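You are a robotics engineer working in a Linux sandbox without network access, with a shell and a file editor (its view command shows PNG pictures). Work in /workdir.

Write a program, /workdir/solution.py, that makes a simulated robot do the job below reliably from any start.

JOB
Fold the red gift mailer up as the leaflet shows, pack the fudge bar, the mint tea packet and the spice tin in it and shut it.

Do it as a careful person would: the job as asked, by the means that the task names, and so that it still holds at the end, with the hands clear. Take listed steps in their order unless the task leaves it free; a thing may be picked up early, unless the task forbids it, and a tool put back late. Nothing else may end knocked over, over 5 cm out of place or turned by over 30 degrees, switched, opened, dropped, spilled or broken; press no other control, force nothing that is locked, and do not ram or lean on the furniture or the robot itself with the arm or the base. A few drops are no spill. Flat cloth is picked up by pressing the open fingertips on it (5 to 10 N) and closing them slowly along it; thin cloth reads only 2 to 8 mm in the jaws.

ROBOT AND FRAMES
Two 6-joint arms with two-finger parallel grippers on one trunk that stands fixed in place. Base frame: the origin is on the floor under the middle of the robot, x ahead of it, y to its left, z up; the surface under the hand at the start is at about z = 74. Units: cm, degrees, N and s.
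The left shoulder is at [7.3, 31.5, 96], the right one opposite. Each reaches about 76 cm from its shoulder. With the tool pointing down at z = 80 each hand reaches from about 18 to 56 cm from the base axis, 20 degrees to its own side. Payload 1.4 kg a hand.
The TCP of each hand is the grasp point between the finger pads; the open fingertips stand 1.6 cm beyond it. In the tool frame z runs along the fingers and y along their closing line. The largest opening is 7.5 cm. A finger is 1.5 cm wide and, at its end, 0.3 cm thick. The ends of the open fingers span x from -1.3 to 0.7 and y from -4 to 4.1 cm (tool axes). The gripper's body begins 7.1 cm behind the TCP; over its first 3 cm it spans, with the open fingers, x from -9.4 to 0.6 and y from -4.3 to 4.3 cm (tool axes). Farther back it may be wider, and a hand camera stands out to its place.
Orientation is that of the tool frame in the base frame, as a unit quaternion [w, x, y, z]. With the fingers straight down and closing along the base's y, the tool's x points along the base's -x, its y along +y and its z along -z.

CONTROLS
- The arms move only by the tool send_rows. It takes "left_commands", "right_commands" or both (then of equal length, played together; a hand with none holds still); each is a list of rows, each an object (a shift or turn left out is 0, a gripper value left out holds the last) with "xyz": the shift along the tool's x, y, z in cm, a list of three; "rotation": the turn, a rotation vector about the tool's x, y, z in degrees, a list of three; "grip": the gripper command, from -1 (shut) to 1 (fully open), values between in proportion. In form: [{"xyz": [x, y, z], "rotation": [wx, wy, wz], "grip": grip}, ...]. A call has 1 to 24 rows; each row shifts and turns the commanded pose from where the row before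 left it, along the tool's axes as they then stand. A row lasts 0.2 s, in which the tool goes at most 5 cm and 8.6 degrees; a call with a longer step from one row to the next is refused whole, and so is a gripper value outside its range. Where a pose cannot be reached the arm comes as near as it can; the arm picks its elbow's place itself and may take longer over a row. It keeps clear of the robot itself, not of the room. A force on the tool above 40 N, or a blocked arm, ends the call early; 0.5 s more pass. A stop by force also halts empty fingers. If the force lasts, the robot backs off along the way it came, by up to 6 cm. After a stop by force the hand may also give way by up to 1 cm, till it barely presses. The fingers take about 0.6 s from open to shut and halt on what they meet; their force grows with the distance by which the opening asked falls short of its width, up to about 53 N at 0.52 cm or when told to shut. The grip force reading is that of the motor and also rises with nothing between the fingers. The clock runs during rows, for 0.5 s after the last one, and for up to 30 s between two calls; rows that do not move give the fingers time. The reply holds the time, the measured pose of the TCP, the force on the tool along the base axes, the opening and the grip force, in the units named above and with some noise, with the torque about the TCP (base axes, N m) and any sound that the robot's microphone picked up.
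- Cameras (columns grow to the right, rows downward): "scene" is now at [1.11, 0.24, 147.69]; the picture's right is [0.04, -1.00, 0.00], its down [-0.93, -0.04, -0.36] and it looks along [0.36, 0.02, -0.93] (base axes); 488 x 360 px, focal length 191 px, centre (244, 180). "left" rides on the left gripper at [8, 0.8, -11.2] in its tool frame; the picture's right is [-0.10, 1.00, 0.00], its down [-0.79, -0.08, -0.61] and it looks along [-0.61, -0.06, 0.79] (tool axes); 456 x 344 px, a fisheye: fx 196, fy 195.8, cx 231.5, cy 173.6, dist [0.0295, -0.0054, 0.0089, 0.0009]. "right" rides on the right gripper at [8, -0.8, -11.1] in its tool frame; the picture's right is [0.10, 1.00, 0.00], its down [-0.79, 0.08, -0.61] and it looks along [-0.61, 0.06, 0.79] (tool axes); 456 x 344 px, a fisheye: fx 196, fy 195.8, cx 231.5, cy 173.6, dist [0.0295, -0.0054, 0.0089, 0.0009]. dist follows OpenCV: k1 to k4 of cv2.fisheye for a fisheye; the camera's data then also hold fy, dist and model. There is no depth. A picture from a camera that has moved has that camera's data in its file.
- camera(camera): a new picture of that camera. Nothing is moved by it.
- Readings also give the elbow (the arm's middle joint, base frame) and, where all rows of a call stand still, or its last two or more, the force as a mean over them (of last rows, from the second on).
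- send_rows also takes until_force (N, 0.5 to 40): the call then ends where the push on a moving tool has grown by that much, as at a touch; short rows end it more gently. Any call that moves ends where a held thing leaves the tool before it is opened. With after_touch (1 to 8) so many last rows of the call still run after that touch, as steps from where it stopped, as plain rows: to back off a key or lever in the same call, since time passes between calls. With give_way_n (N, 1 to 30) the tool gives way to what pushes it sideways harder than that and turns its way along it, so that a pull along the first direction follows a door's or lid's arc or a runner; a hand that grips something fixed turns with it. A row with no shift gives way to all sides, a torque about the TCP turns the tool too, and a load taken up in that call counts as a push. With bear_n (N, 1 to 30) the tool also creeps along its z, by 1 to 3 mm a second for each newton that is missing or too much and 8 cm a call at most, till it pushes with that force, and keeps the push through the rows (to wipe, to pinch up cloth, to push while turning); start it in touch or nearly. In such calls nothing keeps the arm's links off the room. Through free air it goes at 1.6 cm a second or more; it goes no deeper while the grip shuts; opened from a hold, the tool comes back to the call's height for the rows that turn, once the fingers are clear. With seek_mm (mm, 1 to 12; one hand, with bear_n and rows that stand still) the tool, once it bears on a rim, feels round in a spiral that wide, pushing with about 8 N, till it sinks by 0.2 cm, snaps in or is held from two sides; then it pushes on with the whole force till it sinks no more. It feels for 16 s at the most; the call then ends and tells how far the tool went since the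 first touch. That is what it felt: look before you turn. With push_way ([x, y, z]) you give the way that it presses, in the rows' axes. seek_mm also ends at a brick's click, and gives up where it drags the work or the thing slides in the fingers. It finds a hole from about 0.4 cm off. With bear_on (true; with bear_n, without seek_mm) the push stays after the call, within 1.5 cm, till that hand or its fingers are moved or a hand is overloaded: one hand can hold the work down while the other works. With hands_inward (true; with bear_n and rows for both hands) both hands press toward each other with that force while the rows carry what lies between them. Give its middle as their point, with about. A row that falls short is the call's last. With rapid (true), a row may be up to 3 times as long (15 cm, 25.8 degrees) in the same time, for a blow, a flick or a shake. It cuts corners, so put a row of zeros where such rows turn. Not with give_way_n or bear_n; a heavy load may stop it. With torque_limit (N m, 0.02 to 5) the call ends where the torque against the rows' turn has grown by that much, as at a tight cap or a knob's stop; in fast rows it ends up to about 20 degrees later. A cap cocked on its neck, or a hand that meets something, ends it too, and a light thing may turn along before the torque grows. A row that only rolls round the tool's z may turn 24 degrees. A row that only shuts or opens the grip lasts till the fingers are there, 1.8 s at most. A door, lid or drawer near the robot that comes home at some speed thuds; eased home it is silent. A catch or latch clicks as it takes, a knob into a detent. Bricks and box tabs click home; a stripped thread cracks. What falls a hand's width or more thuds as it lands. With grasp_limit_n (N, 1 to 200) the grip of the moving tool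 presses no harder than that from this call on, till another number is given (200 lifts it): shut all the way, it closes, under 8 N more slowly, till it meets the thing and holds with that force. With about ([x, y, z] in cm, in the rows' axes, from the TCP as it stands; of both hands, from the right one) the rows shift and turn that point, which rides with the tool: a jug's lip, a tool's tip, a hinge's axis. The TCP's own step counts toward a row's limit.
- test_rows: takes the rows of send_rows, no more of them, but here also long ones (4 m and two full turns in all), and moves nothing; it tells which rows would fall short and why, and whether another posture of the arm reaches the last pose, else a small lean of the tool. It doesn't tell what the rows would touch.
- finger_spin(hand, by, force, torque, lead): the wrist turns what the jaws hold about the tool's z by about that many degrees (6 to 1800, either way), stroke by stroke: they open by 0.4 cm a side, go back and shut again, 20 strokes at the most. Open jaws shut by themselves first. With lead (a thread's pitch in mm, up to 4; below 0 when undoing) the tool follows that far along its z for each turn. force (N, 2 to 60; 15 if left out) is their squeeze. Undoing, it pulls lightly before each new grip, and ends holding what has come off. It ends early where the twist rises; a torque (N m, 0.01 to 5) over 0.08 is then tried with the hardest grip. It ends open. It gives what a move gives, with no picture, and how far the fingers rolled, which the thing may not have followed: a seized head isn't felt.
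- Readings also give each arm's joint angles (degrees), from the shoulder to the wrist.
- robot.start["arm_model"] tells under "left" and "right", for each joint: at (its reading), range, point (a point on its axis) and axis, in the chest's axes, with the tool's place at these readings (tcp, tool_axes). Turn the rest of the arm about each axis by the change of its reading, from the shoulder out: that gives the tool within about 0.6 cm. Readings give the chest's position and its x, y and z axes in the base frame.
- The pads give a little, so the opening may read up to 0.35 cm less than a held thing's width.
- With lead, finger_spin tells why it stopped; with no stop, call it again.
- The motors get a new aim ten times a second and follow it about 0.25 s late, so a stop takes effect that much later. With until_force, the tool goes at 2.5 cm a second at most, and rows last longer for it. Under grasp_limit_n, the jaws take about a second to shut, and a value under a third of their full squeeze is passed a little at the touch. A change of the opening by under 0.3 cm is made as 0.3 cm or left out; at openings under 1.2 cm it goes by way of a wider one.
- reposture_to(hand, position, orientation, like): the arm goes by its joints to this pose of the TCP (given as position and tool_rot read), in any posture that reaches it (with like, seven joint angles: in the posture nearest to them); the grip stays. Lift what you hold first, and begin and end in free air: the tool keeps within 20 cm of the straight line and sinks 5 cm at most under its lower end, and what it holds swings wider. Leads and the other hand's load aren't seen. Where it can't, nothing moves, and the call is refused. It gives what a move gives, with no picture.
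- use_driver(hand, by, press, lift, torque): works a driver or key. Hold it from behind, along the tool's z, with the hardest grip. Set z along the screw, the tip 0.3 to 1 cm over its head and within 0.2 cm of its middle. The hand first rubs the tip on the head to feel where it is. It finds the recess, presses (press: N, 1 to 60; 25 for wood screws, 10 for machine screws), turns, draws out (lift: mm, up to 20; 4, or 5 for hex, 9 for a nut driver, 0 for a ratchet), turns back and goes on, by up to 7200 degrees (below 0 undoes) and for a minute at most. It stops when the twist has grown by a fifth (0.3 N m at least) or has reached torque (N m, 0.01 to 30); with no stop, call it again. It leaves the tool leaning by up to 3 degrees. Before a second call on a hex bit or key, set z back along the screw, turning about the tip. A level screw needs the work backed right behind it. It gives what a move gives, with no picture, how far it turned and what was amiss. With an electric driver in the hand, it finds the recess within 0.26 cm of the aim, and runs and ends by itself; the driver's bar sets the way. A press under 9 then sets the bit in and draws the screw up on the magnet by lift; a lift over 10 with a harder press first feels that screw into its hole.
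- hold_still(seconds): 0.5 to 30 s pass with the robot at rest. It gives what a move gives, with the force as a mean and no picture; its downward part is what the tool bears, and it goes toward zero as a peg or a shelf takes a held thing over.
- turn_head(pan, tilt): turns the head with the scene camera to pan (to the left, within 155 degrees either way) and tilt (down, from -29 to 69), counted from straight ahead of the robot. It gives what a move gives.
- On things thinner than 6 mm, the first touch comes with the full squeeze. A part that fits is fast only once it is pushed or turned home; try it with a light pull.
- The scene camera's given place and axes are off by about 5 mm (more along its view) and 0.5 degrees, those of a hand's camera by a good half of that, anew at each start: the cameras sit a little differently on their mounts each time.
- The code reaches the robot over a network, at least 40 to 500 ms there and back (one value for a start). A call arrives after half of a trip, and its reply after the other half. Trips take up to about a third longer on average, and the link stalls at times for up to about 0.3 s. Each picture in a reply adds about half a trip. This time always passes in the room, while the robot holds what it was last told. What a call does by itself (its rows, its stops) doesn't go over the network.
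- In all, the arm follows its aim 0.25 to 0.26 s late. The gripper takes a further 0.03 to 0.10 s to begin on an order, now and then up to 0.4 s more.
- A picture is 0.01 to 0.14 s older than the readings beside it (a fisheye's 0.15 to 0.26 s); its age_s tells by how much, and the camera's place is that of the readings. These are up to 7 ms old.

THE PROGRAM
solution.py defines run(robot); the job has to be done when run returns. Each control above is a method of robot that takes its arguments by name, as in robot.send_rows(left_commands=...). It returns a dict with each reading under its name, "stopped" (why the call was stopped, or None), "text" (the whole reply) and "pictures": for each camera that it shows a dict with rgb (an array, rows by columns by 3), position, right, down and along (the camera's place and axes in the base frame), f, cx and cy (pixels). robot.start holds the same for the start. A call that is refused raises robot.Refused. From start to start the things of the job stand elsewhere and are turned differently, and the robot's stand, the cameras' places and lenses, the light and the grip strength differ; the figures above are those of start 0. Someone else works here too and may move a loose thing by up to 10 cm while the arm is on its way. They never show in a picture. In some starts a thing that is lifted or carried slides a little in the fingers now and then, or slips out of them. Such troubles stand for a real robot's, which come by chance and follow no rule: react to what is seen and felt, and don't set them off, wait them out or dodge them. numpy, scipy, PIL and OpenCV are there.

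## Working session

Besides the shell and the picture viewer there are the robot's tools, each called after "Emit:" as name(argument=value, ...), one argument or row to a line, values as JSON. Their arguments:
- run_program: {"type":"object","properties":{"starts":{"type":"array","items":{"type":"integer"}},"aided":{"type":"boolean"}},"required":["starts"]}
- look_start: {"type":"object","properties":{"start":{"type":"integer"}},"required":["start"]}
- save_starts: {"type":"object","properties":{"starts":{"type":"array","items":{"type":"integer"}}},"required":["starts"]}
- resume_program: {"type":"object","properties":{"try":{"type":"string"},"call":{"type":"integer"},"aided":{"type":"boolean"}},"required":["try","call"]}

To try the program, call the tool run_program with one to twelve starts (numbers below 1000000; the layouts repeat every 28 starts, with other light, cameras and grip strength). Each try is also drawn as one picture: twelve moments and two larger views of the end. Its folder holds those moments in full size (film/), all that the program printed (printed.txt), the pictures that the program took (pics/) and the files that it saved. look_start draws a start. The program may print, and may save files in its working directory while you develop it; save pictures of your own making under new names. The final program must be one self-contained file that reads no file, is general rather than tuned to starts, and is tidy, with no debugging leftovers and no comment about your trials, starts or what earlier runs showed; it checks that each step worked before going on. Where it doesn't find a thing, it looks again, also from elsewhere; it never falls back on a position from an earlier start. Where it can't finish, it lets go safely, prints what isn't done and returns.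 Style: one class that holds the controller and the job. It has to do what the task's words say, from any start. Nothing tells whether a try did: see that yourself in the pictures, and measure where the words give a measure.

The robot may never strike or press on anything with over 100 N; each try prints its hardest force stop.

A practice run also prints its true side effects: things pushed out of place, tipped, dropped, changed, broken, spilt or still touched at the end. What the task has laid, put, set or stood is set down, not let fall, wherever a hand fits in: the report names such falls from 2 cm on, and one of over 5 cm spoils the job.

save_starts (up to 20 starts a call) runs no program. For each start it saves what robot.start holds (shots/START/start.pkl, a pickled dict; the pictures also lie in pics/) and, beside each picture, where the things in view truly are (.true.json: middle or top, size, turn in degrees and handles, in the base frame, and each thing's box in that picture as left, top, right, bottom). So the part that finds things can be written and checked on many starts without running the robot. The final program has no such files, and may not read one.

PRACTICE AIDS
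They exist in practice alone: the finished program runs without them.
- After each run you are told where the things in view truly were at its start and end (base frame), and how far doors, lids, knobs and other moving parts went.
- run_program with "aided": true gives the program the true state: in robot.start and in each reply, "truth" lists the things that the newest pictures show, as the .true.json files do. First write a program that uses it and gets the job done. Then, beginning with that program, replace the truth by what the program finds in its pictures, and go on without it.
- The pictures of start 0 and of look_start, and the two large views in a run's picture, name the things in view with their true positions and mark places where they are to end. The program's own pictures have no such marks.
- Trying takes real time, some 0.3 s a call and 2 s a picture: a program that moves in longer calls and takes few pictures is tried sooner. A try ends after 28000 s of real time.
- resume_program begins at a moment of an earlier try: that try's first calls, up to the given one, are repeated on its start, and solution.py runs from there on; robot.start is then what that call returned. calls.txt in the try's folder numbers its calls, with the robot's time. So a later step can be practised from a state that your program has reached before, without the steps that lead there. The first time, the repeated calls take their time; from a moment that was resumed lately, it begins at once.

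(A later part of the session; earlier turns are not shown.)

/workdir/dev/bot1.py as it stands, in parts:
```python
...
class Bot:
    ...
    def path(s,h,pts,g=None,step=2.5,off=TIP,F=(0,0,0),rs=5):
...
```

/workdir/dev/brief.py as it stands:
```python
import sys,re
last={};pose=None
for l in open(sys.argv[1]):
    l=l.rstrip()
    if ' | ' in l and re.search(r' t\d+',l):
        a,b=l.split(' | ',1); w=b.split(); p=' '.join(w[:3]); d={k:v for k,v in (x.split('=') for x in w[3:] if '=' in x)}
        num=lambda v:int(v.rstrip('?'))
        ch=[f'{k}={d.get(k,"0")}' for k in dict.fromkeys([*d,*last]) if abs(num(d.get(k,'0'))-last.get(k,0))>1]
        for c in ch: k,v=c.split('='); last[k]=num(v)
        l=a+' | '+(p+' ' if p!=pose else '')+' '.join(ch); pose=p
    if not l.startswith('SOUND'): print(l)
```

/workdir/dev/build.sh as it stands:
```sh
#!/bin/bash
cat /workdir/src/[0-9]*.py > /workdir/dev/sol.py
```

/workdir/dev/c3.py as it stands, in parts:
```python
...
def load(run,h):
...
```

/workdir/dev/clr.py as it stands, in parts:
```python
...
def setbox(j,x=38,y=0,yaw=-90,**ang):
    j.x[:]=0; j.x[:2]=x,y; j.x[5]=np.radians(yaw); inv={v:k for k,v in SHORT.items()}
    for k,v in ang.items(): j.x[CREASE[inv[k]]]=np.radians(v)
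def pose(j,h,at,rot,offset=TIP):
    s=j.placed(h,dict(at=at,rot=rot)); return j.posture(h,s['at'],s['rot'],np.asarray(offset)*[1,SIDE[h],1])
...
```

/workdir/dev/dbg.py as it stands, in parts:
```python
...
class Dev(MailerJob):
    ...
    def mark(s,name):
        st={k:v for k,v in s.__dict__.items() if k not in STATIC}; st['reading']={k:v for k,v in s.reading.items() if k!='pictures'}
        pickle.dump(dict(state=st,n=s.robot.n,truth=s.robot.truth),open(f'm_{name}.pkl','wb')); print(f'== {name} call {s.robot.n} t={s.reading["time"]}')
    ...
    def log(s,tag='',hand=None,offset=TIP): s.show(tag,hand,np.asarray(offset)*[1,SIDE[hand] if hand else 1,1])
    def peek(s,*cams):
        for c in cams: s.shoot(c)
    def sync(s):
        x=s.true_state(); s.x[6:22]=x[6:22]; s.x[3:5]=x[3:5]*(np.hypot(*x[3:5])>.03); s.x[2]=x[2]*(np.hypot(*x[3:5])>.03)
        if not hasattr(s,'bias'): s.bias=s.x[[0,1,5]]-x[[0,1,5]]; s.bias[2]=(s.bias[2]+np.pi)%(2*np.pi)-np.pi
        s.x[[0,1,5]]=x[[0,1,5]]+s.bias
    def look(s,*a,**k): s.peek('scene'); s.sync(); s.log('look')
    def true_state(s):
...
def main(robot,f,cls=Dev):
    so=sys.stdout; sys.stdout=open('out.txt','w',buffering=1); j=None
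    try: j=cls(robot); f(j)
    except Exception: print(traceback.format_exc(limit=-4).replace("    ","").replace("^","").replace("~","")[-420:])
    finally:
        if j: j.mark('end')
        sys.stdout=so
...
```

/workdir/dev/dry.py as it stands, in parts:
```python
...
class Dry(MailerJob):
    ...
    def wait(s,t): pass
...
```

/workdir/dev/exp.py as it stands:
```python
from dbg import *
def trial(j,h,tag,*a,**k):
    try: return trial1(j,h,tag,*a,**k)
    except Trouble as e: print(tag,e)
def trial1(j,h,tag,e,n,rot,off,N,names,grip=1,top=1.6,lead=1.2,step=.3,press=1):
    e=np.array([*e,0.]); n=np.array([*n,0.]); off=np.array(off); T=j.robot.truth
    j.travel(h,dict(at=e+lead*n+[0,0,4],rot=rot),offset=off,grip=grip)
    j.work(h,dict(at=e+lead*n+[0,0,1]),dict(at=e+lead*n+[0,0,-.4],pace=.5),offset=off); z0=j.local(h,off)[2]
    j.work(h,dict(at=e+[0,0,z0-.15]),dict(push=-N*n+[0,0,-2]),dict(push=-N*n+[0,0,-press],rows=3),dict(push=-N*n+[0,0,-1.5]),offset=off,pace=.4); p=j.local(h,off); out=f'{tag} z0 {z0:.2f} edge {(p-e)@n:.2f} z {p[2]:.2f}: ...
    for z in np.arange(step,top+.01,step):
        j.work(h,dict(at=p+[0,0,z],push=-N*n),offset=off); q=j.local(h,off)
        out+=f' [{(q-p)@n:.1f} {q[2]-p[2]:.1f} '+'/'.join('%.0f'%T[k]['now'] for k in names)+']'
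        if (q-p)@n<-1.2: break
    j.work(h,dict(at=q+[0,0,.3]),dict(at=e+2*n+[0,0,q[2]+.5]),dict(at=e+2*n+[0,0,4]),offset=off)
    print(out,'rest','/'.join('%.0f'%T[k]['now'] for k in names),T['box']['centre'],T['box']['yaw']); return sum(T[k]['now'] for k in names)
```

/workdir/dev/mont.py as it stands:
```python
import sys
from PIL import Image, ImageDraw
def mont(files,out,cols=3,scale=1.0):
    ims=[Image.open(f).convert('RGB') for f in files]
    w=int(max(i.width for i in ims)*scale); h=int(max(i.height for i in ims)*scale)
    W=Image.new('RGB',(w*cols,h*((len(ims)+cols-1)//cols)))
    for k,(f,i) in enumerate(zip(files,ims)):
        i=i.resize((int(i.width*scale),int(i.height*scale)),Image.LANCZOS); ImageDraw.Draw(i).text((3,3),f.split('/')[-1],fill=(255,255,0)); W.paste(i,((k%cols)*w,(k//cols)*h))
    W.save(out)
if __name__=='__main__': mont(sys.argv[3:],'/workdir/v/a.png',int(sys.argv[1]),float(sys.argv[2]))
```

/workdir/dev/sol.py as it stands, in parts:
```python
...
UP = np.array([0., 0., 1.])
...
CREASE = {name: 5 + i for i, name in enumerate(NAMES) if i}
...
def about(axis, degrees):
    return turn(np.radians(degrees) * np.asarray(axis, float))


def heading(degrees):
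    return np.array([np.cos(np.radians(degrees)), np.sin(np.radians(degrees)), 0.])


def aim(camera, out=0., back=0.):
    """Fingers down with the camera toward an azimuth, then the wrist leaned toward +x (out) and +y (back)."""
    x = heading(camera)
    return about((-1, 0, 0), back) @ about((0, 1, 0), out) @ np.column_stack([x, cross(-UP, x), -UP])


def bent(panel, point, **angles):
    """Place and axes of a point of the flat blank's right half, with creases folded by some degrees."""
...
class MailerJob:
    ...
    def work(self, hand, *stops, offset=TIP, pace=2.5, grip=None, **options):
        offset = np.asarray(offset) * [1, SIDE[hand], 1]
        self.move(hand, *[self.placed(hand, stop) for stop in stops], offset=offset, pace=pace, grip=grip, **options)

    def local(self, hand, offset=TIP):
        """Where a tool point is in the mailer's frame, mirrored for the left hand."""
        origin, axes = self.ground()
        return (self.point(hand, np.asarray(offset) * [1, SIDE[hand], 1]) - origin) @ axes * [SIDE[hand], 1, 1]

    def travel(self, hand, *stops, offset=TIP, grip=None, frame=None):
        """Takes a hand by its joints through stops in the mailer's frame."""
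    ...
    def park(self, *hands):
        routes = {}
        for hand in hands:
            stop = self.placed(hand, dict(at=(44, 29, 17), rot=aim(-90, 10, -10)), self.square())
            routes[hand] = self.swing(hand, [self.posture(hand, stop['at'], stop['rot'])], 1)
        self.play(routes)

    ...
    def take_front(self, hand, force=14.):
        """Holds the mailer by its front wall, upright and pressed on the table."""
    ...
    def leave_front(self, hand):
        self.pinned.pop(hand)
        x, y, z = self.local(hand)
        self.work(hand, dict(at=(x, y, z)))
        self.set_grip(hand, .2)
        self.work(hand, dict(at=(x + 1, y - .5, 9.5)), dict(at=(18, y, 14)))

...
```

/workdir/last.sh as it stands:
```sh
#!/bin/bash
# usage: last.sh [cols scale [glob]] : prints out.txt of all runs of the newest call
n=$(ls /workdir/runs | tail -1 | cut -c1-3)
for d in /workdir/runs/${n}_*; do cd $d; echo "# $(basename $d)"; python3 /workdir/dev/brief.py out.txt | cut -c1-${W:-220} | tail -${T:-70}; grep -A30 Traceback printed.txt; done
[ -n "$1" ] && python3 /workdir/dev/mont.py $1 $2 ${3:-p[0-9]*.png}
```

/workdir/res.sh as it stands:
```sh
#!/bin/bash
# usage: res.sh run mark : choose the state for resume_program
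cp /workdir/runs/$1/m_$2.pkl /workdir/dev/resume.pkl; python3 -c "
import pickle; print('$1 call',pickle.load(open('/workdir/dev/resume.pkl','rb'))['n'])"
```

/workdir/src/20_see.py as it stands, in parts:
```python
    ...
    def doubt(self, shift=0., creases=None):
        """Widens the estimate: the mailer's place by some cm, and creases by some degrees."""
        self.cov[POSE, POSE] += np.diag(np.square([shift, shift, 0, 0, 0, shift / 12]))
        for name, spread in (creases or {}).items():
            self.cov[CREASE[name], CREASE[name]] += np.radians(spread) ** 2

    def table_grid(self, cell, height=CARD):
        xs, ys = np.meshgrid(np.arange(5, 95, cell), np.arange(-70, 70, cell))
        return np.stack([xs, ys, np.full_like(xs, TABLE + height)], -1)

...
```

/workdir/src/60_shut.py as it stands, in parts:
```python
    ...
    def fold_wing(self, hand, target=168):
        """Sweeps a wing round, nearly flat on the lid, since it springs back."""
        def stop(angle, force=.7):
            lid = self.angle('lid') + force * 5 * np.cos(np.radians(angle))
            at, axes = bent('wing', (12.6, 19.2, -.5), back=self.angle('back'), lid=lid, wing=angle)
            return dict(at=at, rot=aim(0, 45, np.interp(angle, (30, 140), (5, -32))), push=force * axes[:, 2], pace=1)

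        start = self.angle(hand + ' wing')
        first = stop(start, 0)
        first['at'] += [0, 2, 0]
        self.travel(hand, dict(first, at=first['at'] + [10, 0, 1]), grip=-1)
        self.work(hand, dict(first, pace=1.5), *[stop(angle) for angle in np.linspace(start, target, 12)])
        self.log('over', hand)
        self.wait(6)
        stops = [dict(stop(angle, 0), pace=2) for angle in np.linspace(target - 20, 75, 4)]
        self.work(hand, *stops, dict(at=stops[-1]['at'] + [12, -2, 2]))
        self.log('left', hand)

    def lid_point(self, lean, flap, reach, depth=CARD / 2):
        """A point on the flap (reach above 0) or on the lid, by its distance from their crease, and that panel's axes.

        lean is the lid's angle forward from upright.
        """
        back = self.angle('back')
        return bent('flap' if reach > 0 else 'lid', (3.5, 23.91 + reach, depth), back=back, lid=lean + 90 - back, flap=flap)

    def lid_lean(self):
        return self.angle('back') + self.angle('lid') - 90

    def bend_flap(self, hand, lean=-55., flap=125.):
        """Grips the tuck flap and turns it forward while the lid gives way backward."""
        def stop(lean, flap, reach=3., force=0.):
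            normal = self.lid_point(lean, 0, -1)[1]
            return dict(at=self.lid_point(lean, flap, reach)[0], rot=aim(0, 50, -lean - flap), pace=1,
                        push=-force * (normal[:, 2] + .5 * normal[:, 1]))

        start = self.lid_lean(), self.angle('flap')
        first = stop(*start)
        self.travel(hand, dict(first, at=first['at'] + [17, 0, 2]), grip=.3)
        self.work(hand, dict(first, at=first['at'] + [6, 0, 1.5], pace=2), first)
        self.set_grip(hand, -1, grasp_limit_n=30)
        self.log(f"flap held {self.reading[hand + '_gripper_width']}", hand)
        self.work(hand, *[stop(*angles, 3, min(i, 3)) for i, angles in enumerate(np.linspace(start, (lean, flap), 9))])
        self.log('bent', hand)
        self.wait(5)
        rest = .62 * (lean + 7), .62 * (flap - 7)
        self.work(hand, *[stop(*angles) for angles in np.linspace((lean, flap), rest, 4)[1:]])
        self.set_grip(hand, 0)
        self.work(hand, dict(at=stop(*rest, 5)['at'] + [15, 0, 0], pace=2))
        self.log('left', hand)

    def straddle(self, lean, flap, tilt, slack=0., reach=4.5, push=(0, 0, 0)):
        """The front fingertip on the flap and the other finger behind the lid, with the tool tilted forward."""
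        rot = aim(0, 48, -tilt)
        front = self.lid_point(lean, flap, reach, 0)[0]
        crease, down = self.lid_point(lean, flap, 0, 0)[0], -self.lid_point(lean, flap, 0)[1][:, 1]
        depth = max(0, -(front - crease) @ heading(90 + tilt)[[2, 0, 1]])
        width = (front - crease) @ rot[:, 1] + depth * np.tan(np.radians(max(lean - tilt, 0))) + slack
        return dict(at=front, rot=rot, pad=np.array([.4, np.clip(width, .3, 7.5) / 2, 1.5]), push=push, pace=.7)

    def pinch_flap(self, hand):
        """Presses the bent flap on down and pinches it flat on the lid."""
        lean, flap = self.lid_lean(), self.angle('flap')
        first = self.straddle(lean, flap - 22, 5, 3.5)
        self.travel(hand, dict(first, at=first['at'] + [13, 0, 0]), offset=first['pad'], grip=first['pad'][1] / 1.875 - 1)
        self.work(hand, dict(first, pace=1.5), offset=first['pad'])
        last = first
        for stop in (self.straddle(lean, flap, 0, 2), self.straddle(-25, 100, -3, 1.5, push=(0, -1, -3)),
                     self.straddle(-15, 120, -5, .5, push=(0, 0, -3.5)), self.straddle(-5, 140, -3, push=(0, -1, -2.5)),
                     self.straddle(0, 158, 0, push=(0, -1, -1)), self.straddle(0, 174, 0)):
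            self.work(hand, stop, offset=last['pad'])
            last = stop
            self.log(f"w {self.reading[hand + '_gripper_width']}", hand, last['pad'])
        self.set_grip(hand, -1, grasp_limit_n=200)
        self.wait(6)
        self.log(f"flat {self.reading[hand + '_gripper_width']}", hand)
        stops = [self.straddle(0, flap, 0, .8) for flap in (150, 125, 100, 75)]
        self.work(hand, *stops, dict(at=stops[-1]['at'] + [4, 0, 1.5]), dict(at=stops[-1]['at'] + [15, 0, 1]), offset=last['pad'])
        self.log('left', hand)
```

```bash
cd /workdir; W=200 ./last.sh 3 1.2
```

```text
# 060_start12
247 pinched 0.9 d -8.7,-1.3,2.2 at -8.7,-1.4,2.2 F 1,-1,3 | 36.9,1.0,74.2 -91 t0 front=88 back=88 lfe=90 lbe=90? lo=90 lt=74 li=106 rfe=90 rbe=90? ro=90 rt=80 ri=99
248 open d -8.7,-1.3,2.2 at -8.8,-1.5,2.1 F 2,2,1 | 
NOTE 249 heard click, click
249 pressed click, click d -8.8,-0.5,7.8 at -8.7,-1.4,7.6 F 0,-1,23 | 36.9,1.0,74.1 -91 t0 lt=86 li=94
251 look | 36.9,1.0,74.2 -91 t1 
== j call 251 t=554.8
254 flap held 0.25 d -3.5,6.1,21.4 at -3.5,6.0,21.5 F -1,-3,1 | lid=-2 lo=95 lt=91
255 bent d -3.5,11.9,14.8 at -3.4,11.9,15.0 F 1,1,6 | 36.9,1.0,74.1 -91 t0 back=86 lid=-48 flap=122 lo=90 lt=86
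259 left d -18.5,7.8,20.6 at -18.8,7.9,20.9 F 2,1,-3 | 37.0,0.9,74.2 -91 t1 back=89 lid=-27
260 look | 
== k call 260 t=582.3
263 w 6.64 d -3.5,6.3,16.9 at -3.6,6.2,17.1 F -1,-7,-1 | flap=67
264 w 6.05 d -3.5,6.1,18.7 at -4.1,5.1,17.6 F -1,-9,-1 | 
265 w 4.96 d -3.5,4.2,17.0 at -4.1,4.1,16.0 F 0,8,0 | 37.0,0.9,74.3 -91 t1 lid=-21 flap=63
266 w 3.25 d -3.5,3.4,15.3 at -3.9,3.8,15.7 F -0,6,2 | 37.0,0.9,74.2 -91 t1 back=91 lid=-12 flap=39
STOP 267 stopped in row 3 (left hand): the held thing left the tool; the commanded pose is now the measured one
268 w 1.99 d -3.5,4.0,14.3 at -3.8,5.1,15.5 F -2,3,3 | 37.0,0.9,74.2 -91 t0 lid=-10 flap=30
STOP 269 stopped in row 3 (left hand): the held thing left the tool; the commanded pose is now the measured one
270 w 0.81 d -3.5,5.2,13.9 at -3.5,6.6,15.4 F -3,-0,5 | 37.1,0.8,74.2 -92 t0 flap=19
272 flat 0.25 d -3.1,5.5,14.2 at -3.2,6.0,15.8 F -6,-1,9 | 37.1,0.8,74.1 -92 t0 back=88 flap=4 lid=0
273 left d -18.1,4.1,21.0 at -18.2,4.5,20.7 F 2,-7,-1 | 37.1,0.8,74.3 -92 t2 front=90 back=90 lid=-9
274 look | 
== l call 274 t=614.6
277 over d -4.0,5.9,13.5 at -4.2,6.2,13.0 F -4,-5,1 | 37.1,0.8,74.1 -92 t0 front=88 lid=-21 flap=26 lw=155
279 left d -22.0,1.1,16.0 at -22.2,1.8,15.7 F 2,-5,-0 | 37.1,0.8,74.2 -92 t1 lid=-14 lw=92
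280 look | 
== end call 280 t=635.1
```

```bash
cd /workdir; python3 - <<'E'
s=open('src/20_see.py').read()
s=s.replace("    def table_grid(",'''    def expect(self, spread, **angles):
        """Sets creases to the angles that a move should have left them at."""
        for name, angle in angles.items():
            self.x[CREASE[name]] = np.radians(angle)
        self.doubt(creases=dict.fromkeys(angles, spread))

    def table_grid(''')
open('src/20_see.py','w').write(s)
s=open('src/60_shut.py').read()
s=s.replace("""15, 0, 0], pace=2))
""","""15, 0, 0], pace=2))
        self.expect(8, lid=rest[0] + 3, flap=rest[1] - 5)
""")
s=s.replace("""[15, 0, 1]), offset=last['pad'])
""","""[15, 0, 1]), offset=last['pad'])
        self.expect(8, lid=-5, flap=103)
""")
s=s.replace("def stop(angle, force=.7):\n            lid = self.angle('lid') + force * 5 *","def stop(angle, force=1.2):\n            lid = self.angle('lid') + force * 9 *")
s=s.replace("""[12, -2, 2]))
""","""[12, -2, 2]))
        self.expect(8, **{hand + ' wing': 96, 'lid': self.angle('lid') - 4})
""")
open('src/60_shut.py','w').write(s)
s=open('dev/dbg.py').read()
s=s.replace("x=s.true_state(); s.x[6:22]=x[6:22];","s.tx=getattr(s,'tx',s.x).copy(); s.tx[6:22]=s.x[6:22]; x=s.true_state(); s.x[6:22]=x[6:22];")
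open('dev/dbg.py','w').write(s)
E
bash dev/build.sh
cat > solution.py <<'E'
import sys; sys.path.insert(0,'/workdir/dev')
from exp import *
def job(j):
    h='left'; j.expect(5,flap=68); j.look()
    j.pinch_flap(h); j.peek(h); j.sync(); j.log('seen'); j.look(); j.mark('l')
    j.fold_wing(h); j.peek(h); j.sync(); j.log('seen'); j.look(); j.mark('m')
    j.leave_front('right'); j.park(h); j.look(); j.take_front(h); j.fold_wing('right'); j.peek('right'); j.sync(); j.log('seen'); j.leave_front(h); j.park(h); j.look()
def run(robot): main(robot,job)
E
./res.sh 060_start12 k
```

```text
060_start12 call 260
```

Emit:
resume_program(
  try="060_start12",
  call=260,
  aided=true,
)

```text
start 12: the program ran to its end; ended at 688 s after 42 calls; force stops 0; side effects: none; picture: runs/061_start12/film.png
truly, at the start (base frame, cm): red gift mailer middle [42.2, 1.8, 74.1], turned -96.0 degrees; fudge bar middle [56.1, 19.9, 74.9], turned 15.0 degrees; red gift mailer inside top [42.6, 1.8, 74.3], turned -96.0 degrees; mint tea packet middle [46.1, 33.8, 74.9], turned 78.0 degrees; spice tin middle [44.4, -36.0, 74.9], turned -123.0 degrees; red gift mailer right front ear middle [31.9, -8.7, 74.1], turned to -0.0 degrees (shut 90.0, open 0.0); red gift mailer right wall top middle [40.5, -15.1, 74.1], turned to 0.0 degrees (shut 90.0, open 0.0); red gift mailer right outer wall middle [40.9, -11.1, 74.1], turned to -0.0 degrees (shut 90.0, open 0.0); red gift mailer right inner wall middle [40.1, -19.0, 74.1], turned to 0.0 degrees (shut 90.0, open 0.0); red gift mailer front wall middle [33.0, 2.8, 74.1], turned to -0.0 degrees (shut 90.0, open 0.0); red gift mailer right back ear middle [50.1, -10.6, 74.1], turned to 0.0 degrees (shut 90.0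, open 0.0); red gift mailer back wall middle [51.5, 0.8, 74.1], turned to -0.0 degrees (shut 90.0, open 0.0); red gift mailer left front ear middle [34.3, 14.2, 74.1], turned to -0.0 degrees (shut 90.0, open 0.0); red gift mailer right lid wing middle [59.4, -11.0, 74.1], turned to 0.0 degrees (shut 90.0, open 0.0); red gift mailer left outer wall middle [43.6, 14.7, 74.1], turned to -0.0 degrees (shut 90.0, open 0.0); red gift mailer lid middle [60.6, -0.1, 74.1], turned to -0.0 degrees (shut 90.0, open 0.0)
truly, at the end (base frame, cm): red gift mailer middle [37.3, 1.1, 74.1], turned -91.0 degrees; fudge bar middle [56.2, 19.9, 74.9], turned 15.0 degrees; red gift mailer inside top [37.7, 1.1, 74.3], turned -91.0 degrees; mint tea packet middle [46.1, 33.8, 74.9], turned 78.0 degrees; spice tin middle [44.4, -36.0, 74.9], turned -123.0 degrees; red gift mailer right lid wing middle [41.5, -8.5, 87.3], turned to 62.3 degrees (shut 90.0, open 0.0); red gift mailer right wall top middle [37.2, -7.9, 81.5], turned to 80.4 degrees (shut 90.0, open 0.0); red gift mailer right outer wall middle [37.1, -8.3, 77.8], turned to 89.7 degrees (shut 90.0, open 0.0); red gift mailer right inner wall middle [37.2, -7.6, 78.0], turned to 99.0 degrees (shut 90.0, open 0.0); red gift mailer tuck flap middle [41.8, 1.0, 92.1], turned to 103.1 degrees (shut 90.0, open 0.0); red gift mailer lid middle [44.1, 1.0, 86.9], turned to -10.1 degrees (shut 90.0, open 0.0); red gift mailer back wall middle [43.0, 1.0, 77.8], turned to 89.4 degrees (shut 90.0, open 0.0); red gift mailer front wall middle [31.6, 1.2, 77.8], turned to 89.1 degrees (shut 90.0, open 0.0); red gift mailer left lid wing middle [41.5, 9.3, 87.3], turned to 87.1 degrees (shut 90.0, open 0.0); red gift mailer left wall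 top middle [37.4, 10.1, 81.5], turned to 85.6 degrees (shut 90.0, open 0.0); red gift mailer left inner wall middle [37.4, 9.7, 77.9], turned to 93.8 degrees (shut 90.0, open 0.0)
truly, parts that move: red gift mailer right front ear turns from 90 (shut) to 0 (open) degrees: -0 at the start, -0 to 89.5 on the way, 89.5 at the end; red gift mailer right wall top turns from 90 (shut) to 0 (open) degrees: 0 at the start, 0 to 80.4 on the way, 80.4 at the end; red gift mailer right outer wall turns from 90 (shut) to 0 (open) degrees: -0 at the start, -0 to 89.7 on the way, 89.7 at the end; red gift mailer right inner wall turns from 90 (shut) to 0 (open) degrees: 0 at the start, 0 to 99.1 on the way, 99 at the end; red gift mailer front wall turns from 90 (shut) to 0 (open) degrees: -0 at the start, -0 to 91 on the way, 89.1 at the end; red gift mailer right back ear turns from 90 (shut) to 0 (open) degrees: 0 at the start, 0 to 0 on the way, 0 at the end; red gift mailer back wall turns from 90 (shut) to 0 (open) degrees: -0 at the start, -0 to 91 on the way, 89.4 at the end; red gift mailer left front ear turns from 90 (shut) to 0 (open) degrees: -0 at the start, -0 to 89.9 on the way, 89.5 at the end
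```

```bash
cd /workdir; W=200 ./last.sh 4 1
```

```text
# 061_start12
261 look | 37.0,0.9,74.2 -91 t1 front=89 back=89 lid=-27 flap=68? lfe=89 lbe=90? lo=90 lt=86 li=94 rfe=90 rbe=90? ro=90 rt=80 ri=99
264 w 4.82 d -3.5,8.0,20.7 at -3.5,7.8,20.8 F -2,-8,-2 | flap=72
265 w 6.08 d -3.5,6.1,18.7 at -3.5,5.6,18.5 F 1,6,3 | 37.0,0.9,74.1 -91 t0 back=91 lid=-17 flap=102
266 w 4.9 d -3.5,4.2,17.0 at -3.7,4.0,17.0 F -0,8,3 | lid=-19 flap=123
267 w 3.25 d -3.5,3.4,15.3 at -3.6,2.7,15.8 F 1,6,4 | lid=-4 flap=137
268 w 1.93 d -3.5,4.0,14.3 at -3.5,3.6,15.4 F -1,5,5 | lid=-2 flap=154
STOP 269 stopped in row 3 (left hand): the held thing left the tool; the commanded pose is now the measured one
270 w 0.81 d -3.5,5.2,13.9 at -3.4,5.0,14.9 F -3,-7,4 | flap=172 lid=0
272 flat 0.67 d -3.1,5.5,14.2 at -3.0,5.2,15.1 F -4,-8,4 | 
273 left d -18.1,4.1,21.0 at -18.2,4.4,20.8 F 1,-7,-2 | 37.0,0.9,74.3 -91 t2 lid=-8
274 seen | flap=103?
275 look | 
== l call 275 t=613.6
278 over d -4.0,6.6,13.5 at -4.4,6.8,13.1 F -5,-7,1 | 37.2,0.7,74.1 -92 t0 back=88 lid=-25 flap=101 lw=147
280 left d -22.0,1.0,16.0 at -22.2,1.5,15.7 F 3,-5,-1 | 37.2,0.7,74.3 -92 t1 lid=-13 lw=87
281 seen | flap=103?
282 look | 
== m call 282 t=635.0
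287 look | 37.0,0.8,74.1 -92 t0 flap=100
291 front held 0.22 d -3.2,-5.9,4.2 at -3.4,-5.9,3.7 F -0,-1,17 | 37.4,0.8,74.4 -92 t3 
294 over d 4.0,6.9,13.8 at 6.8,7.3,12.4 F 9,-8,2 | 38.0,1.4,74.2 -88 t0 front=87 lid=-16 flap=114 rw=107
296 left d 22.0,1.2,16.5 at 22.4,1.4,16.4 F 0,-1,-4 | 38.0,1.4,74.4 -88 t2 front=89 lid=-10 rw=63
297 seen | flap=103
302 look | 37.3,1.1,74.1 -91 t0 
== end call 302 t=687.2
```

View /workdir/v/a.png

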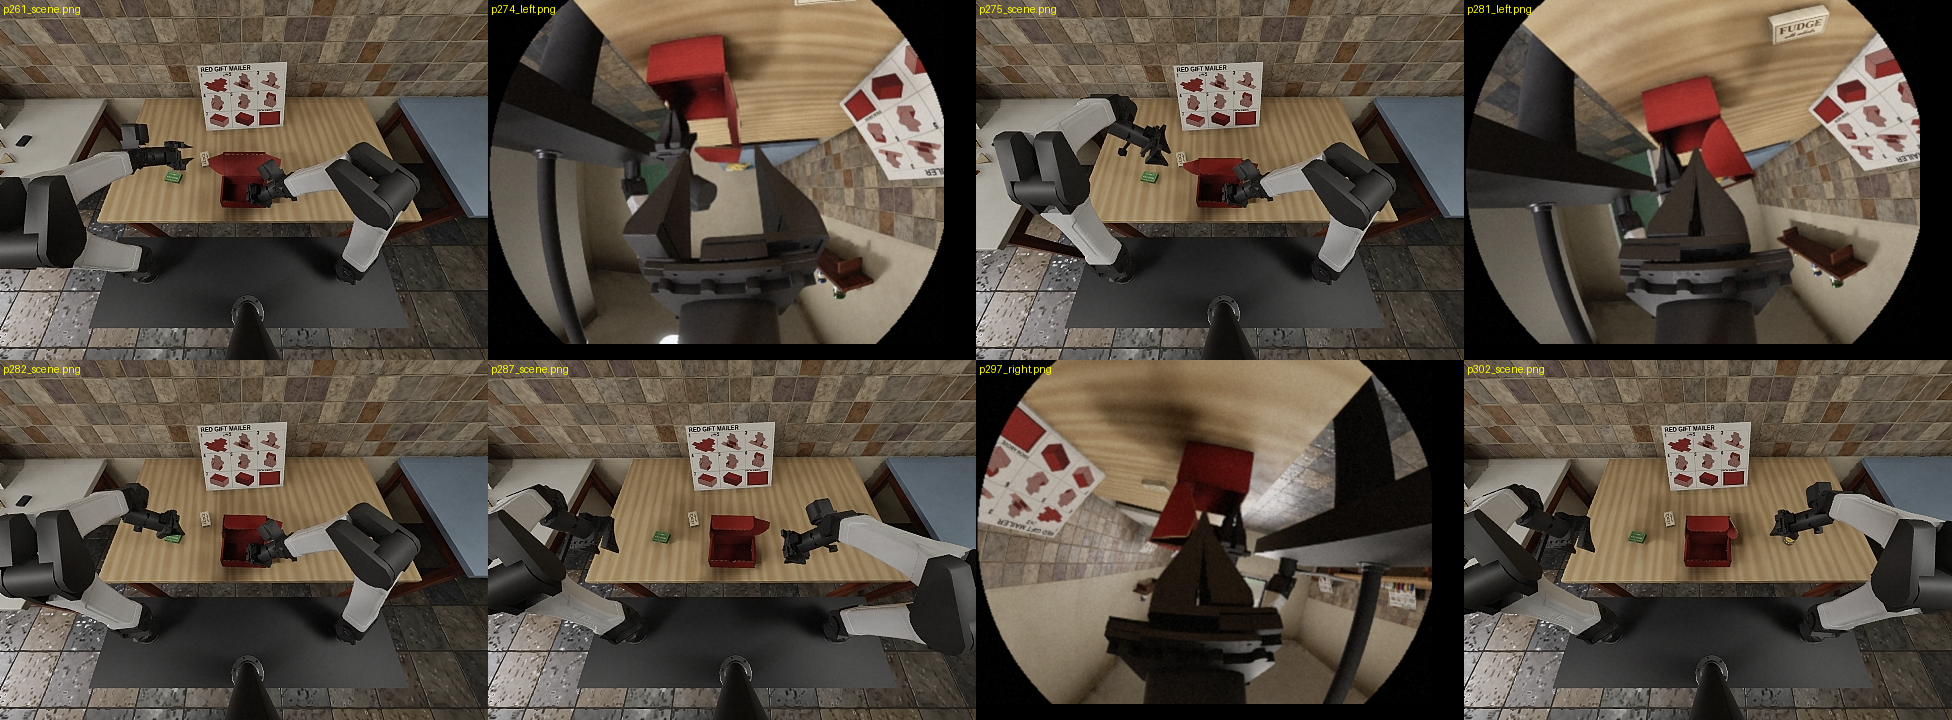

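```bash
cd /workdir; python3 - <<'E'
s=open('src/60_shut.py').read()
s=s.replace("""bent('wing', (12.6, 19.2, -.5), back=self.angle('back'), lid=lid, wing=angle)
            return dict(at=at, rot=aim(0, 45, np.interp(angle, (30, 140), (5, -32))), push""","""bent('wing', (12.7, 19, -.5), back=self.angle('back'), lid=lid, wing=angle)
            return dict(at=at, rot=about(UP, np.interp(angle, (20, 140), (0, -38))) @ aim(-160, 70), push""")
s=s.replace("""        depth = max(0, -(front - crease) @ heading(90 + tilt)[[2, 0, 1]])""","""        depth = max(0, (crease - front) @ heading(90 + tilt)[[2, 0, 1]])""")
s=s.replace("crease, down = self.lid_point(lean, flap, 0, 0)[0], -self.lid_point(lean, flap, 0)[1][:, 1]","crease = self.lid_point(lean, flap, 0, 0)[0]")
s+='''
    def shut_lid(self, hand):
        """Presses the lid down by its flap, which the fingers hold bent until it is behind the front wall."""
        lean, flap = self.lid_lean(), self.angle('flap')
        first = self.straddle(lean, flap - 25, 0, 3.5, 3.3)
        self.travel(hand, dict(first, at=first['at'] + [13, 0, 1]), offset=first['pad'], grip=first['pad'][1] / 1.875 - 1)
        last = first
        down = (0, 0, -2.5)
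        for stop in (dict(first, pace=1.5), self.straddle(lean, flap, 0, 2, 3.3), self.straddle(0, 118, -3, 1, 3.3, down),
                     self.straddle(12, 118, -5, 1, 3.3, down), self.straddle(24, 114, -5, 1, 3.3, down),
                     self.straddle(35, 112, -5, 1, 3.3, down), self.straddle(35, 124, -5, 0, 3.3, down),
                     self.straddle(45, 124, 5, 0, 3.3, down), self.straddle(55, 124, 15, 0, 3.3, down),
                     self.straddle(67, 124, 27, 0, 3.3, down)):
            self.work(hand, stop, offset=last['pad'])
            last = stop
            self.log(f"w {self.reading[hand + '_gripper_width']}", hand, last['pad'])
        pad = last['pad'] * [1, -1, 1]
        wide = np.array([.4, -3.5, 1.5])
        reach = np.linalg.norm(last['at'] - 2 * last['pad'][1] * last['rot'][:, 1] - self.lid_point(67, 124, 0, 0)[0])
        self.work(hand, dict(rot=aim(0, 48, -3), pad=wide, push=down, rows=8), offset=pad)
        self.log(f'opened {reach:.1f}', hand, wide)
        for lean in (75, 83, 90):
            self.work(hand, dict(at=self.lid_point(lean, 100, -reach, 0)[0], push=down, pace=.6), offset=wide)
            self.log(lean, hand, wide)
        for force in (6, 10, 15):
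            self.work(hand, dict(push=(0, 0, -force)), offset=wide)
            self.log(force, hand, wide)
        self.work(hand, dict(at=self.local(hand, wide) + [0, 0, .5]), dict(at=(6, 0, 13), pace=.6), dict(at=(20, 0, 14)), offset=wide)
'''
open('src/60_shut.py','w').write(s)
E
bash dev/build.sh
cat > dev/d1.py <<'E'
from dry import *
S=dict(front=88,back=88,rfe=90,rbe=90,ro=90,rt=80,ri=99,lbe=90,lfe=90,lo=90,lt=80,li=99)
j=Dry(); setbox(j,37,1.1,-90,**S,lid=-6,flap=103)
j.take_front('right'); j.ignore=('lw',)
j.fold_wing('left'); j.leave_front('right'); j.park('right'); setbox(j,37,1.1,-90,**S,lid=-8,flap=103,lw=96,rw=96)
j.ignore=('flap','lid','lw'); j.shut_lid('left')
E
cd dev; python3 d1.py | cut -c1-200; cd ..
cat > solution.py <<'E'
import sys; sys.path.insert(0,'/workdir/dev')
from exp import *
def job(j):
    h='left'
    j.fold_wing(h); j.look(); j.mark('m')
    j.leave_front('right'); j.park(h); j.look(); j.take_front(h); j.look(); j.fold_wing('right'); j.leave_front(h); j.park(h); j.look(); j.mark('n')
    j.shut_lid('right'); j.park('right'); j.look(); j.wait(10); j.look()
def run(robot): main(robot,job)
E
./res.sh 061_start12 l
```

```text
r 19: 
r 6: 
r 3: r:f+/front 0.0@0-2; r:f-/front 0.0@0-2
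  -- front held 7.5
061_start12 call 275Traceback (most recent call last):
  File "/workdir/dev/d1.py", line 5, in <module>
    j.fold_wing('left'); j.leave_front('right'); j.park('right'); setbox(j,37,1.1,-90,**S,lid=-8,flap=103,lw=96,rw=96)
    ~~~~~~~~~~~^^^^^^^^
  File "/workdir/dev/sol.py", line 998, in fold_wing
    self.travel(hand, dict(first, at=first['at'] + [10, 0, 1]), grip=-1)
    ~~~~~~~~~~~^^^^^^^^^^^^^^^^^^^^^^^^^^^^^^^^^^^^^^^^^^^^^^^^^^^^^^^^^
  File "/workdir/dev/sol.py", line 679, in travel
    raise Trouble(f"the {hand} hand cannot reach {np.round(stop['at']).tolist()}")
sol.Trouble: the left hand cannot reach [46.0, 24.0, 88.0]
```

```bash
cd /workdir/dev; cat > d2.py <<'E'
from dry import *
S=dict(front=88,back=88,rfe=90,rbe=90,ro=90,rt=80,ri=99,lbe=90,lfe=90,lo=90,lt=80,li=99,lw=98,rw=98)
j=Dry()
for X in (36,41):
  setbox(j,X,0,-90,**S)
  for az,out in ((-160,70),(-140,70),(-120,70),(-140,62),(-120,62),(-90,70)):
    o=f'{X} {az} {out}: '
    for at,yaw in (((22,9,13.5),0),((12.7,9,13.5),0),((12.7,6,13.5),-5),((8.7,1.4,13.5),-22),((4,5,13.5),-38),((22,1,15),-15)):
        q=pose(j,'right',at,about(UP,yaw)@aim(az,out))
        o+=' --' if q is None else ' '+','.join('%d'%a for a in np.degrees(q[2:]))
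        o+=' |'
    print(o)
E
python3 d2.py
```

```text
36 -160 70:  76,78,24,32 | 95,41,20,64 | 114,18,20,78 | -- | -- | 124,38,20,54 |
36 -140 70:  71,80,24,14 | 90,43,20,46 | 110,20,20,59 | 149,-50,34,108 | -- | 121,39,20,36 |
36 -120 70:  68,82,23,-4 | 87,44,20,27 | 108,22,20,40 | 146,-45,34,87 | 148,-64,59,107 | 118,40,20,18 |
36 -140 62:  76,71,30,23 | 91,43,28,48 | 109,26,28,58 | 146,-29,40,100 | -- | 122,38,28,42 |
36 -120 62:  73,73,30,5 | 88,45,28,30 | 106,28,28,40 | 143,-25,40,80 | 145,-44,62,103 | 119,39,28,24 |
36 -90 70:  66,83,23,-31 | 86,45,20,0 | 106,23,20,13 | 144,-39,35,58 | 146,-57,59,77 | 117,41,20,-7 |
41 -160 70:  -- | 76,50,20,65 | 99,25,20,79 | -- | -- | 113,36,20,62 |
41 -140 70:  -- | 71,52,20,46 | 95,27,20,59 | 137,-41,33,107 | -- | 110,37,20,44 |
41 -120 70:  -- | 66,54,20,27 | 92,29,20,41 | 134,-37,33,86 | 136,-56,57,106 | 107,38,20,26 |
41 -140 62:  53,81,30,26 | 71,53,28,49 | 93,33,28,59 | 133,-22,39,99 | -- | 110,38,28,47 |
41 -120 62:  47,84,29,7 | 67,55,28,30 | 90,35,28,40 | 130,-18,39,79 | 133,-38,59,102 | 107,39,28,29 |
41 -90 70:  -- | 64,55,20,0 | 90,30,20,13 | 132,-32,34,57 | 134,-50,57,76 | 106,39,20,0 |
```

```bash
cd /workdir; python3 - <<'E'
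s=open('src/60_shut.py').read()
s=s.replace("np.interp(angle, (20, 140), (0, -38))) @ aim(-160, 70)","np.interp(angle, (20, 140), (-5, -44))) @ aim(-120, 68)")
s=s.replace("dict(first, at=first['at'] + [10, 0, 1]), grip=-1)","dict(first, at=first['at'] + [6, 0, 0]), grip=-1)")
open('src/60_shut.py','w').write(s)
E
bash dev/build.sh; cd dev; python3 d1.py | cut -c1-200
```

```text
r 19: 
r 6: 
r 3: r:f+/front 0.0@0-2; r:f-/front 0.0@0-2
  -- front held 7.5
l 12: 
l+r 30: l:f-/flap 0.0@26-29; l:f-/lid 0.0@28-29; l:f+/lid 0.0@28-29; l:rail/lw 0.7@29-29
  -- over
l+r 13: l:f-/flap 0.0@0-0
  -- left
r 3: r:f+/front 0.0@0-2; r:f-/front 0.0@0-2
r 9: 
r 14: 
l 20: 
l 9: 
  -- w 7.5
l 2: 
  -- w 7.5
l 4: 
  -- w 7.5
l 3: 
  -- w 7.5
l 4: 
  -- w 7.5
l 3: 
  -- w 7.5
l 3: 
  -- w 7.5
l 3: 
  -- w 7.5
l 3: 
  -- w 7.5
l 3: 
  -- w 7.5
l 8: 
  -- opened 4.2
l 2: 
  -- 75
l 2: 
  -- 83
l 2: 
  -- 90
l 1: 
  -- 6
l 1: 
  -- 10
l 1: 
  -- 15
l 20: 
```

```bash
cd /workdir; sed -i "s/bent('wing', (12.7, 19, -.5)/bent('wing', (12.7, 18.3, -.5)/" src/60_shut.py; bash dev/build.sh
```

```text
(no output)
```

Emit:
resume_program(
  try="061_start12",
  call=275,
  aided=true,
)

```text
start 12: the program ran to its end; ended at 745 s after 50 calls; force stops 0; side effects: none; picture: runs/062_start12/film.png
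truly, at the start (base frame, cm): red gift mailer middle [42.2, 1.8, 74.1], turned -96.0 degrees; fudge bar middle [56.1, 19.9, 74.9], turned 15.0 degrees; red gift mailer inside top [42.6, 1.8, 74.3], turned -96.0 degrees; mint tea packet middle [46.1, 33.8, 74.9], turned 78.0 degrees; spice tin middle [44.4, -36.0, 74.9], turned -123.0 degrees; red gift mailer right front ear middle [31.9, -8.7, 74.1], turned to -0.0 degrees (shut 90.0, open 0.0); red gift mailer right wall top middle [40.5, -15.1, 74.1], turned to 0.0 degrees (shut 90.0, open 0.0); red gift mailer right outer wall middle [40.9, -11.1, 74.1], turned to -0.0 degrees (shut 90.0, open 0.0); red gift mailer right inner wall middle [40.1, -19.0, 74.1], turned to 0.0 degrees (shut 90.0, open 0.0); red gift mailer front wall middle [33.0, 2.8, 74.1], turned to -0.0 degrees (shut 90.0, open 0.0); red gift mailer right back ear middle [50.1, -10.6, 74.1], turned to 0.0 degrees (shut 90.0, open 0.0); red gift mailer back wall middle [51.5, 0.8, 74.1], turned to -0.0 degrees (shut 90.0, open 0.0); red gift mailer left front ear middle [34.3, 14.2, 74.1], turned to -0.0 degrees (shut 90.0, open 0.0); red gift mailer right lid wing middle [59.4, -11.0, 74.1], turned to 0.0 degrees (shut 90.0, open 0.0); red gift mailer left outer wall middle [43.6, 14.7, 74.1], turned to -0.0 degrees (shut 90.0, open 0.0); red gift mailer lid middle [60.6, -0.1, 74.1], turned to -0.0 degrees (shut 90.0, open 0.0)
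truly, at the end (base frame, cm): red gift mailer middle [37.9, 1.3, 74.2], turned -90.0 degrees; fudge bar middle [56.2, 19.9, 74.9], turned 15.0 degrees; mint tea packet middle [46.1, 33.8, 74.9], turned 78.0 degrees; spice tin middle [44.4, -36.0, 74.9], turned -123.0 degrees; red gift mailer left wall top middle [37.8, 10.3, 81.5], turned to 85.6 degrees (shut 90.0, open 0.0); red gift mailer right lid wing middle [38.8, -9.6, 84.3], turned to -7.1 degrees (shut 90.0, open 0.0); red gift mailer left lid wing middle [37.3, 9.3, 81.6], turned to 95.1 degrees (shut 90.0, open 0.0); red gift mailer left outer wall middle [37.8, 10.7, 77.8], turned to 89.6 degrees (shut 90.0, open 0.0); red gift mailer left inner wall middle [37.8, 10.0, 77.9], turned to 93.8 degrees (shut 90.0, open 0.0); red gift mailer right wall top middle [37.9, -7.7, 81.4], turned to 94.9 degrees (shut 90.0, open 0.0); red gift mailer right outer wall middle [37.9, -8.0, 77.8], turned to 89.7 degrees (shut 90.0, open 0.0); red gift mailer right inner wall middle [37.9, -7.3, 77.8], turned to 84.6 degrees (shut 90.0, open 0.0); red gift mailer tuck flap middle [33.1, 1.3, 83.4], turned to 107.3 degrees (shut 90.0, open 0.0); red gift mailer lid middle [38.6, 1.3, 84.1], turned to 60.7 degrees (shut 90.0, open 0.0)
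truly, parts that move: red gift mailer right front ear turns from 90 (shut) to 0 (open) degrees: -0 at the start, -0 to -0 on the way, -0 at the end; red gift mailer right wall top turns from 90 (shut) to 0 (open) degrees: 0 at the start, 0 to 95 on the way, 94.9 at the end; red gift mailer right outer wall turns from 90 (shut) to 0 (open) degrees: -0 at the start, -0 to 89.7 on the way, 89.7 at the end; red gift mailer right inner wall turns from 90 (shut) to 0 (open) degrees: 0 at the start, 0 to 99.1 on the way, 84.6 at the end; red gift mailer front wall turns from 90 (shut) to 0 (open) degrees: -0 at the start, -0 to 91 on the way, 89.5 at the end; red gift mailer right back ear turns from 90 (shut) to 0 (open) degrees: 0 at the start, 0 to 0 on the way, 0 at the end; red gift mailer back wall turns from 90 (shut) to 0 (open) degrees: -0 at the start, -0 to 91.1 on the way, 91 at the end; red gift mailer left front ear turns from 90 (shut) to 0 (open) degrees: -0 at the start, -0 to -0 on the way, -0 at the end
```

```bash
cd /workdir; W=200 ./last.sh
```

```text
# 062_start12
278 over d -3.9,6.3,12.7 at -4.0,6.5,12.5 F -3,-4,4 | 37.0,0.9,74.1 -91 t0 front=88 back=89 lid=-20 flap=104 lfe=89? lbe=90? lw=161 lo=90 lt=86 li=94 rfe=90? rbe=90? ro=90 rt=80 ri=99
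280 left d -22.0,0.8,15.2 at -22.3,1.2,14.8 F 3,-1,2 | 37.0,0.9,74.3 -91 t1 lid=-13 lw=96
281 look | 
== m call 281 t=637.3
286 look | 36.9,0.9,74.1 -91 t0 
290 front held 0.22 d -3.2,-5.9,4.2 at -3.3,-5.9,3.7 F -0,-0,18 | 37.2,0.9,74.4 -92 t2 lid=-11
291 look | 
294 over d 4.0,6.9,12.5 at 6.6,8.9,12.0 F 10,-3,6 | 37.8,1.7,74.2 -87 t0 back=91 lid=-7 rw=66
296 left d 22.0,1.4,15.2 at 22.5,1.5,15.1 F -3,-3,1 | 37.3,1.3,74.5 -90 t4 front=90 lid=-5 rw=34
301 look | 37.0,1.2,74.1 -90 t0 lid=-7
== n call 301 t=690.9
303 w 6.78 d 3.5,3.6,19.5 at 3.6,3.4,19.0 F 3,-8,-2 | 
304 w 5.49 d 3.5,3.4,18.0 at 3.5,3.3,18.0 F -2,8,2 | flap=110
305 w 4.2 d 3.5,2.6,17.0 at 3.4,2.0,17.1 F 0,4,4 | lid=-3 flap=115
306 w 4.23 d 3.5,0.6,16.2 at 3.4,0.6,16.6 F -2,6,5 | lid=5
307 w 4.56 d 3.5,-1.2,15.1 at 3.4,-0.8,15.6 F -1,6,4 | lid=14
308 w 5.12 d 3.5,-2.7,13.7 at 3.4,-2.0,14.6 F 0,4,6 | lid=19 rw=32 rt=85 ri=94
309 w 4.26 d 3.5,-2.1,13.4 at 3.3,-1.5,14.6 F 2,1,8 | 37.1,1.2,74.1 -90 t0 lid=25 rw=28 rt=93 ri=87
310 w 3.98 d 3.5,-3.0,12.0 at 3.0,-2.2,14.0 F 3,3,10 | 37.2,1.5,74.2 -90 t0 lid=30 rw=20 rt=95 ri=84
STOP 311 stopped in row 3 (right hand): the held thing left the tool; the commanded pose is now the measured one
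312 w 3.86 d 3.5,-3.6,10.4 at 2.8,-3.1,11.9 F -1,2,4 | 38.0,2.0,74.2 -89 t0 lid=47 flap=112 rw=3
313 w 3.84 d 3.5,-4.1,8.5 at 3.0,-4.4,8.7 F -1,1,4 | 37.9,1.9,74.2 -89 t0 lid=71 flap=104 rw=-14
314 opened 4.2 d 3.5,-0.6,10.2 at 3.6,0.1,10.4 F 1,-3,3 | 38.0,1.4,74.2 -89 t0 lid=68 flap=106 rw=-12
315 75 d 3.5,-0.9,9.3 at 3.6,-0.4,9.5 F 1,2,6 | 37.9,1.4,74.2 -90 t0 lid=77 flap=103 rw=-18
316 83 d 3.5,-1.1,8.4 at 3.5,-0.9,8.4 F 1,1,6 | lid=86 rw=-25
317 90 d 3.5,-1.2,7.6 at 3.1,-0.5,8.3 F 1,1,7 | 
318 6 d 3.5,-1.2,7.6 at 3.2,-0.7,7.9 F 0,2,8 | 37.9,1.4,74.1 -90 t0 lid=89
319 10 d 3.5,-1.2,7.6 at 3.3,-0.9,7.8 F 1,1,12 | 
320 15 d 3.5,-1.2,7.6 at 3.4,-1.0,7.6 F 0,0,16 | rw=-28
323 look | 37.9,1.3,74.2 -90 t0 lid=61 flap=107 rw=-7
325 look | 
== end call 325 t=744.9
```

```bash
cd /workdir; ls runs/062_start12/film; sed -n '285,300p' runs/062_start12/calls.txt | cut -c1-200; python3 - <<'E'
import pickle,numpy as np
np.set_printoptions(precision=0,suppress=True,linewidth=200)
f=open('/workdir/runs/062_start12/track.pkl','rb')
while True:
    try: d=pickle.load(f)
    except EOFError: break
    if d['n'] in (276,278,292,294) and len(d['qs'])>5 and np.ptp(d['qs'],axis=0).max()>.1:
        print(d['h'],d['n'],np.degrees(d['q']),np.degrees(d['cmd'])); print(np.degrees(d['qs'][::4]).T)
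E
```

```text
00_582s.png
01_614s.png
02_615s.png
03_638s.png
04_648s.png
05_658s.png
06_658s.png
07_691s.png
08_730s.png
09_734s.png
10_745s.png
11_745s.png
285 647.5 s send_rows
286 647.8 s camera
287 652.8 s send_rows
288 654.8 s send_rows
289 656.1 s send_rows
290 657.7 s send_rows
291 658.1 s camera
292 663.3 s send_rows
293 669.0 s send_rows
294 671.0 s send_rows
295 677.8 s hold_still
296 681.5 s send_rows
297 683.1 s send_rows
298 684.5 s send_rows
299 687.1 s send_rows
300 690.9 s send_rows
left 276 [-10.  53.  82.  55.  23.  12.] [-10.  54.  82.  55.  21.  14.]
[[ -0.  -2.  -5.  -7. -10.]
 [ 19.  27.  35.  43.  51.]
 [ 94.  91.  89.  86.  84.]
 [ 68.  66.  64.  61.  59.]
 [ 41.  37.  32.  28.  24.]
 [-85. -61. -38. -15.   9.]]
left 278 [ 20.  30. 149. -67.  65. 108.] [ 21.  30. 148. -65.  67. 109.]
[[ -8.  -2.  -2.  -2.   1.   8.  16.  20.]
 [ 51.  45.  40.  32.  26.  24.  24.  28.]
 [ 86.  97. 106. 123. 141. 151. 154. 151.]
 [ 52.  32.  29.   5. -29. -51. -63. -64.]
 [ 22.  22.  22.  23.  30.  43.  59.  65.]
 [ 20.  36.  35.  51.  76.  94. 106. 109.]]
right 292 [-9. 48. 92. 43. 25. 24.] [-8. 50. 91. 43. 23. 26.]
[[ 12.   7.   3.  -2.  -6.]
 [ -5.   7.  19.  31.  42.]
 [132. 123. 114. 105.  96.]
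 [ 40.  41.  42.  43.  44.]
 [ 52.  46.  39.  32.  25.]
 [-68. -48. -27.  -6.  15.]]
right 294 [ 22.  29. 148. -66.  78. 113.] [ 25.  31. 147. -65.  75. 113.]
[[ -6.   0.   0.   1.   5.  12.  21.  24.]
 [ 47.  42.  38.  30.  25.  24.  25.  29.]
 [ 94. 104. 112. 128. 143. 151. 153. 149.]
 [ 38.  18.  14.  -9. -38. -55. -64. -64.]
 [ 22.  23.  23.  26.  35.  49.  65.  71.]
 [ 30.  47.  47.  63.  84.  99. 109. 112.]]
```

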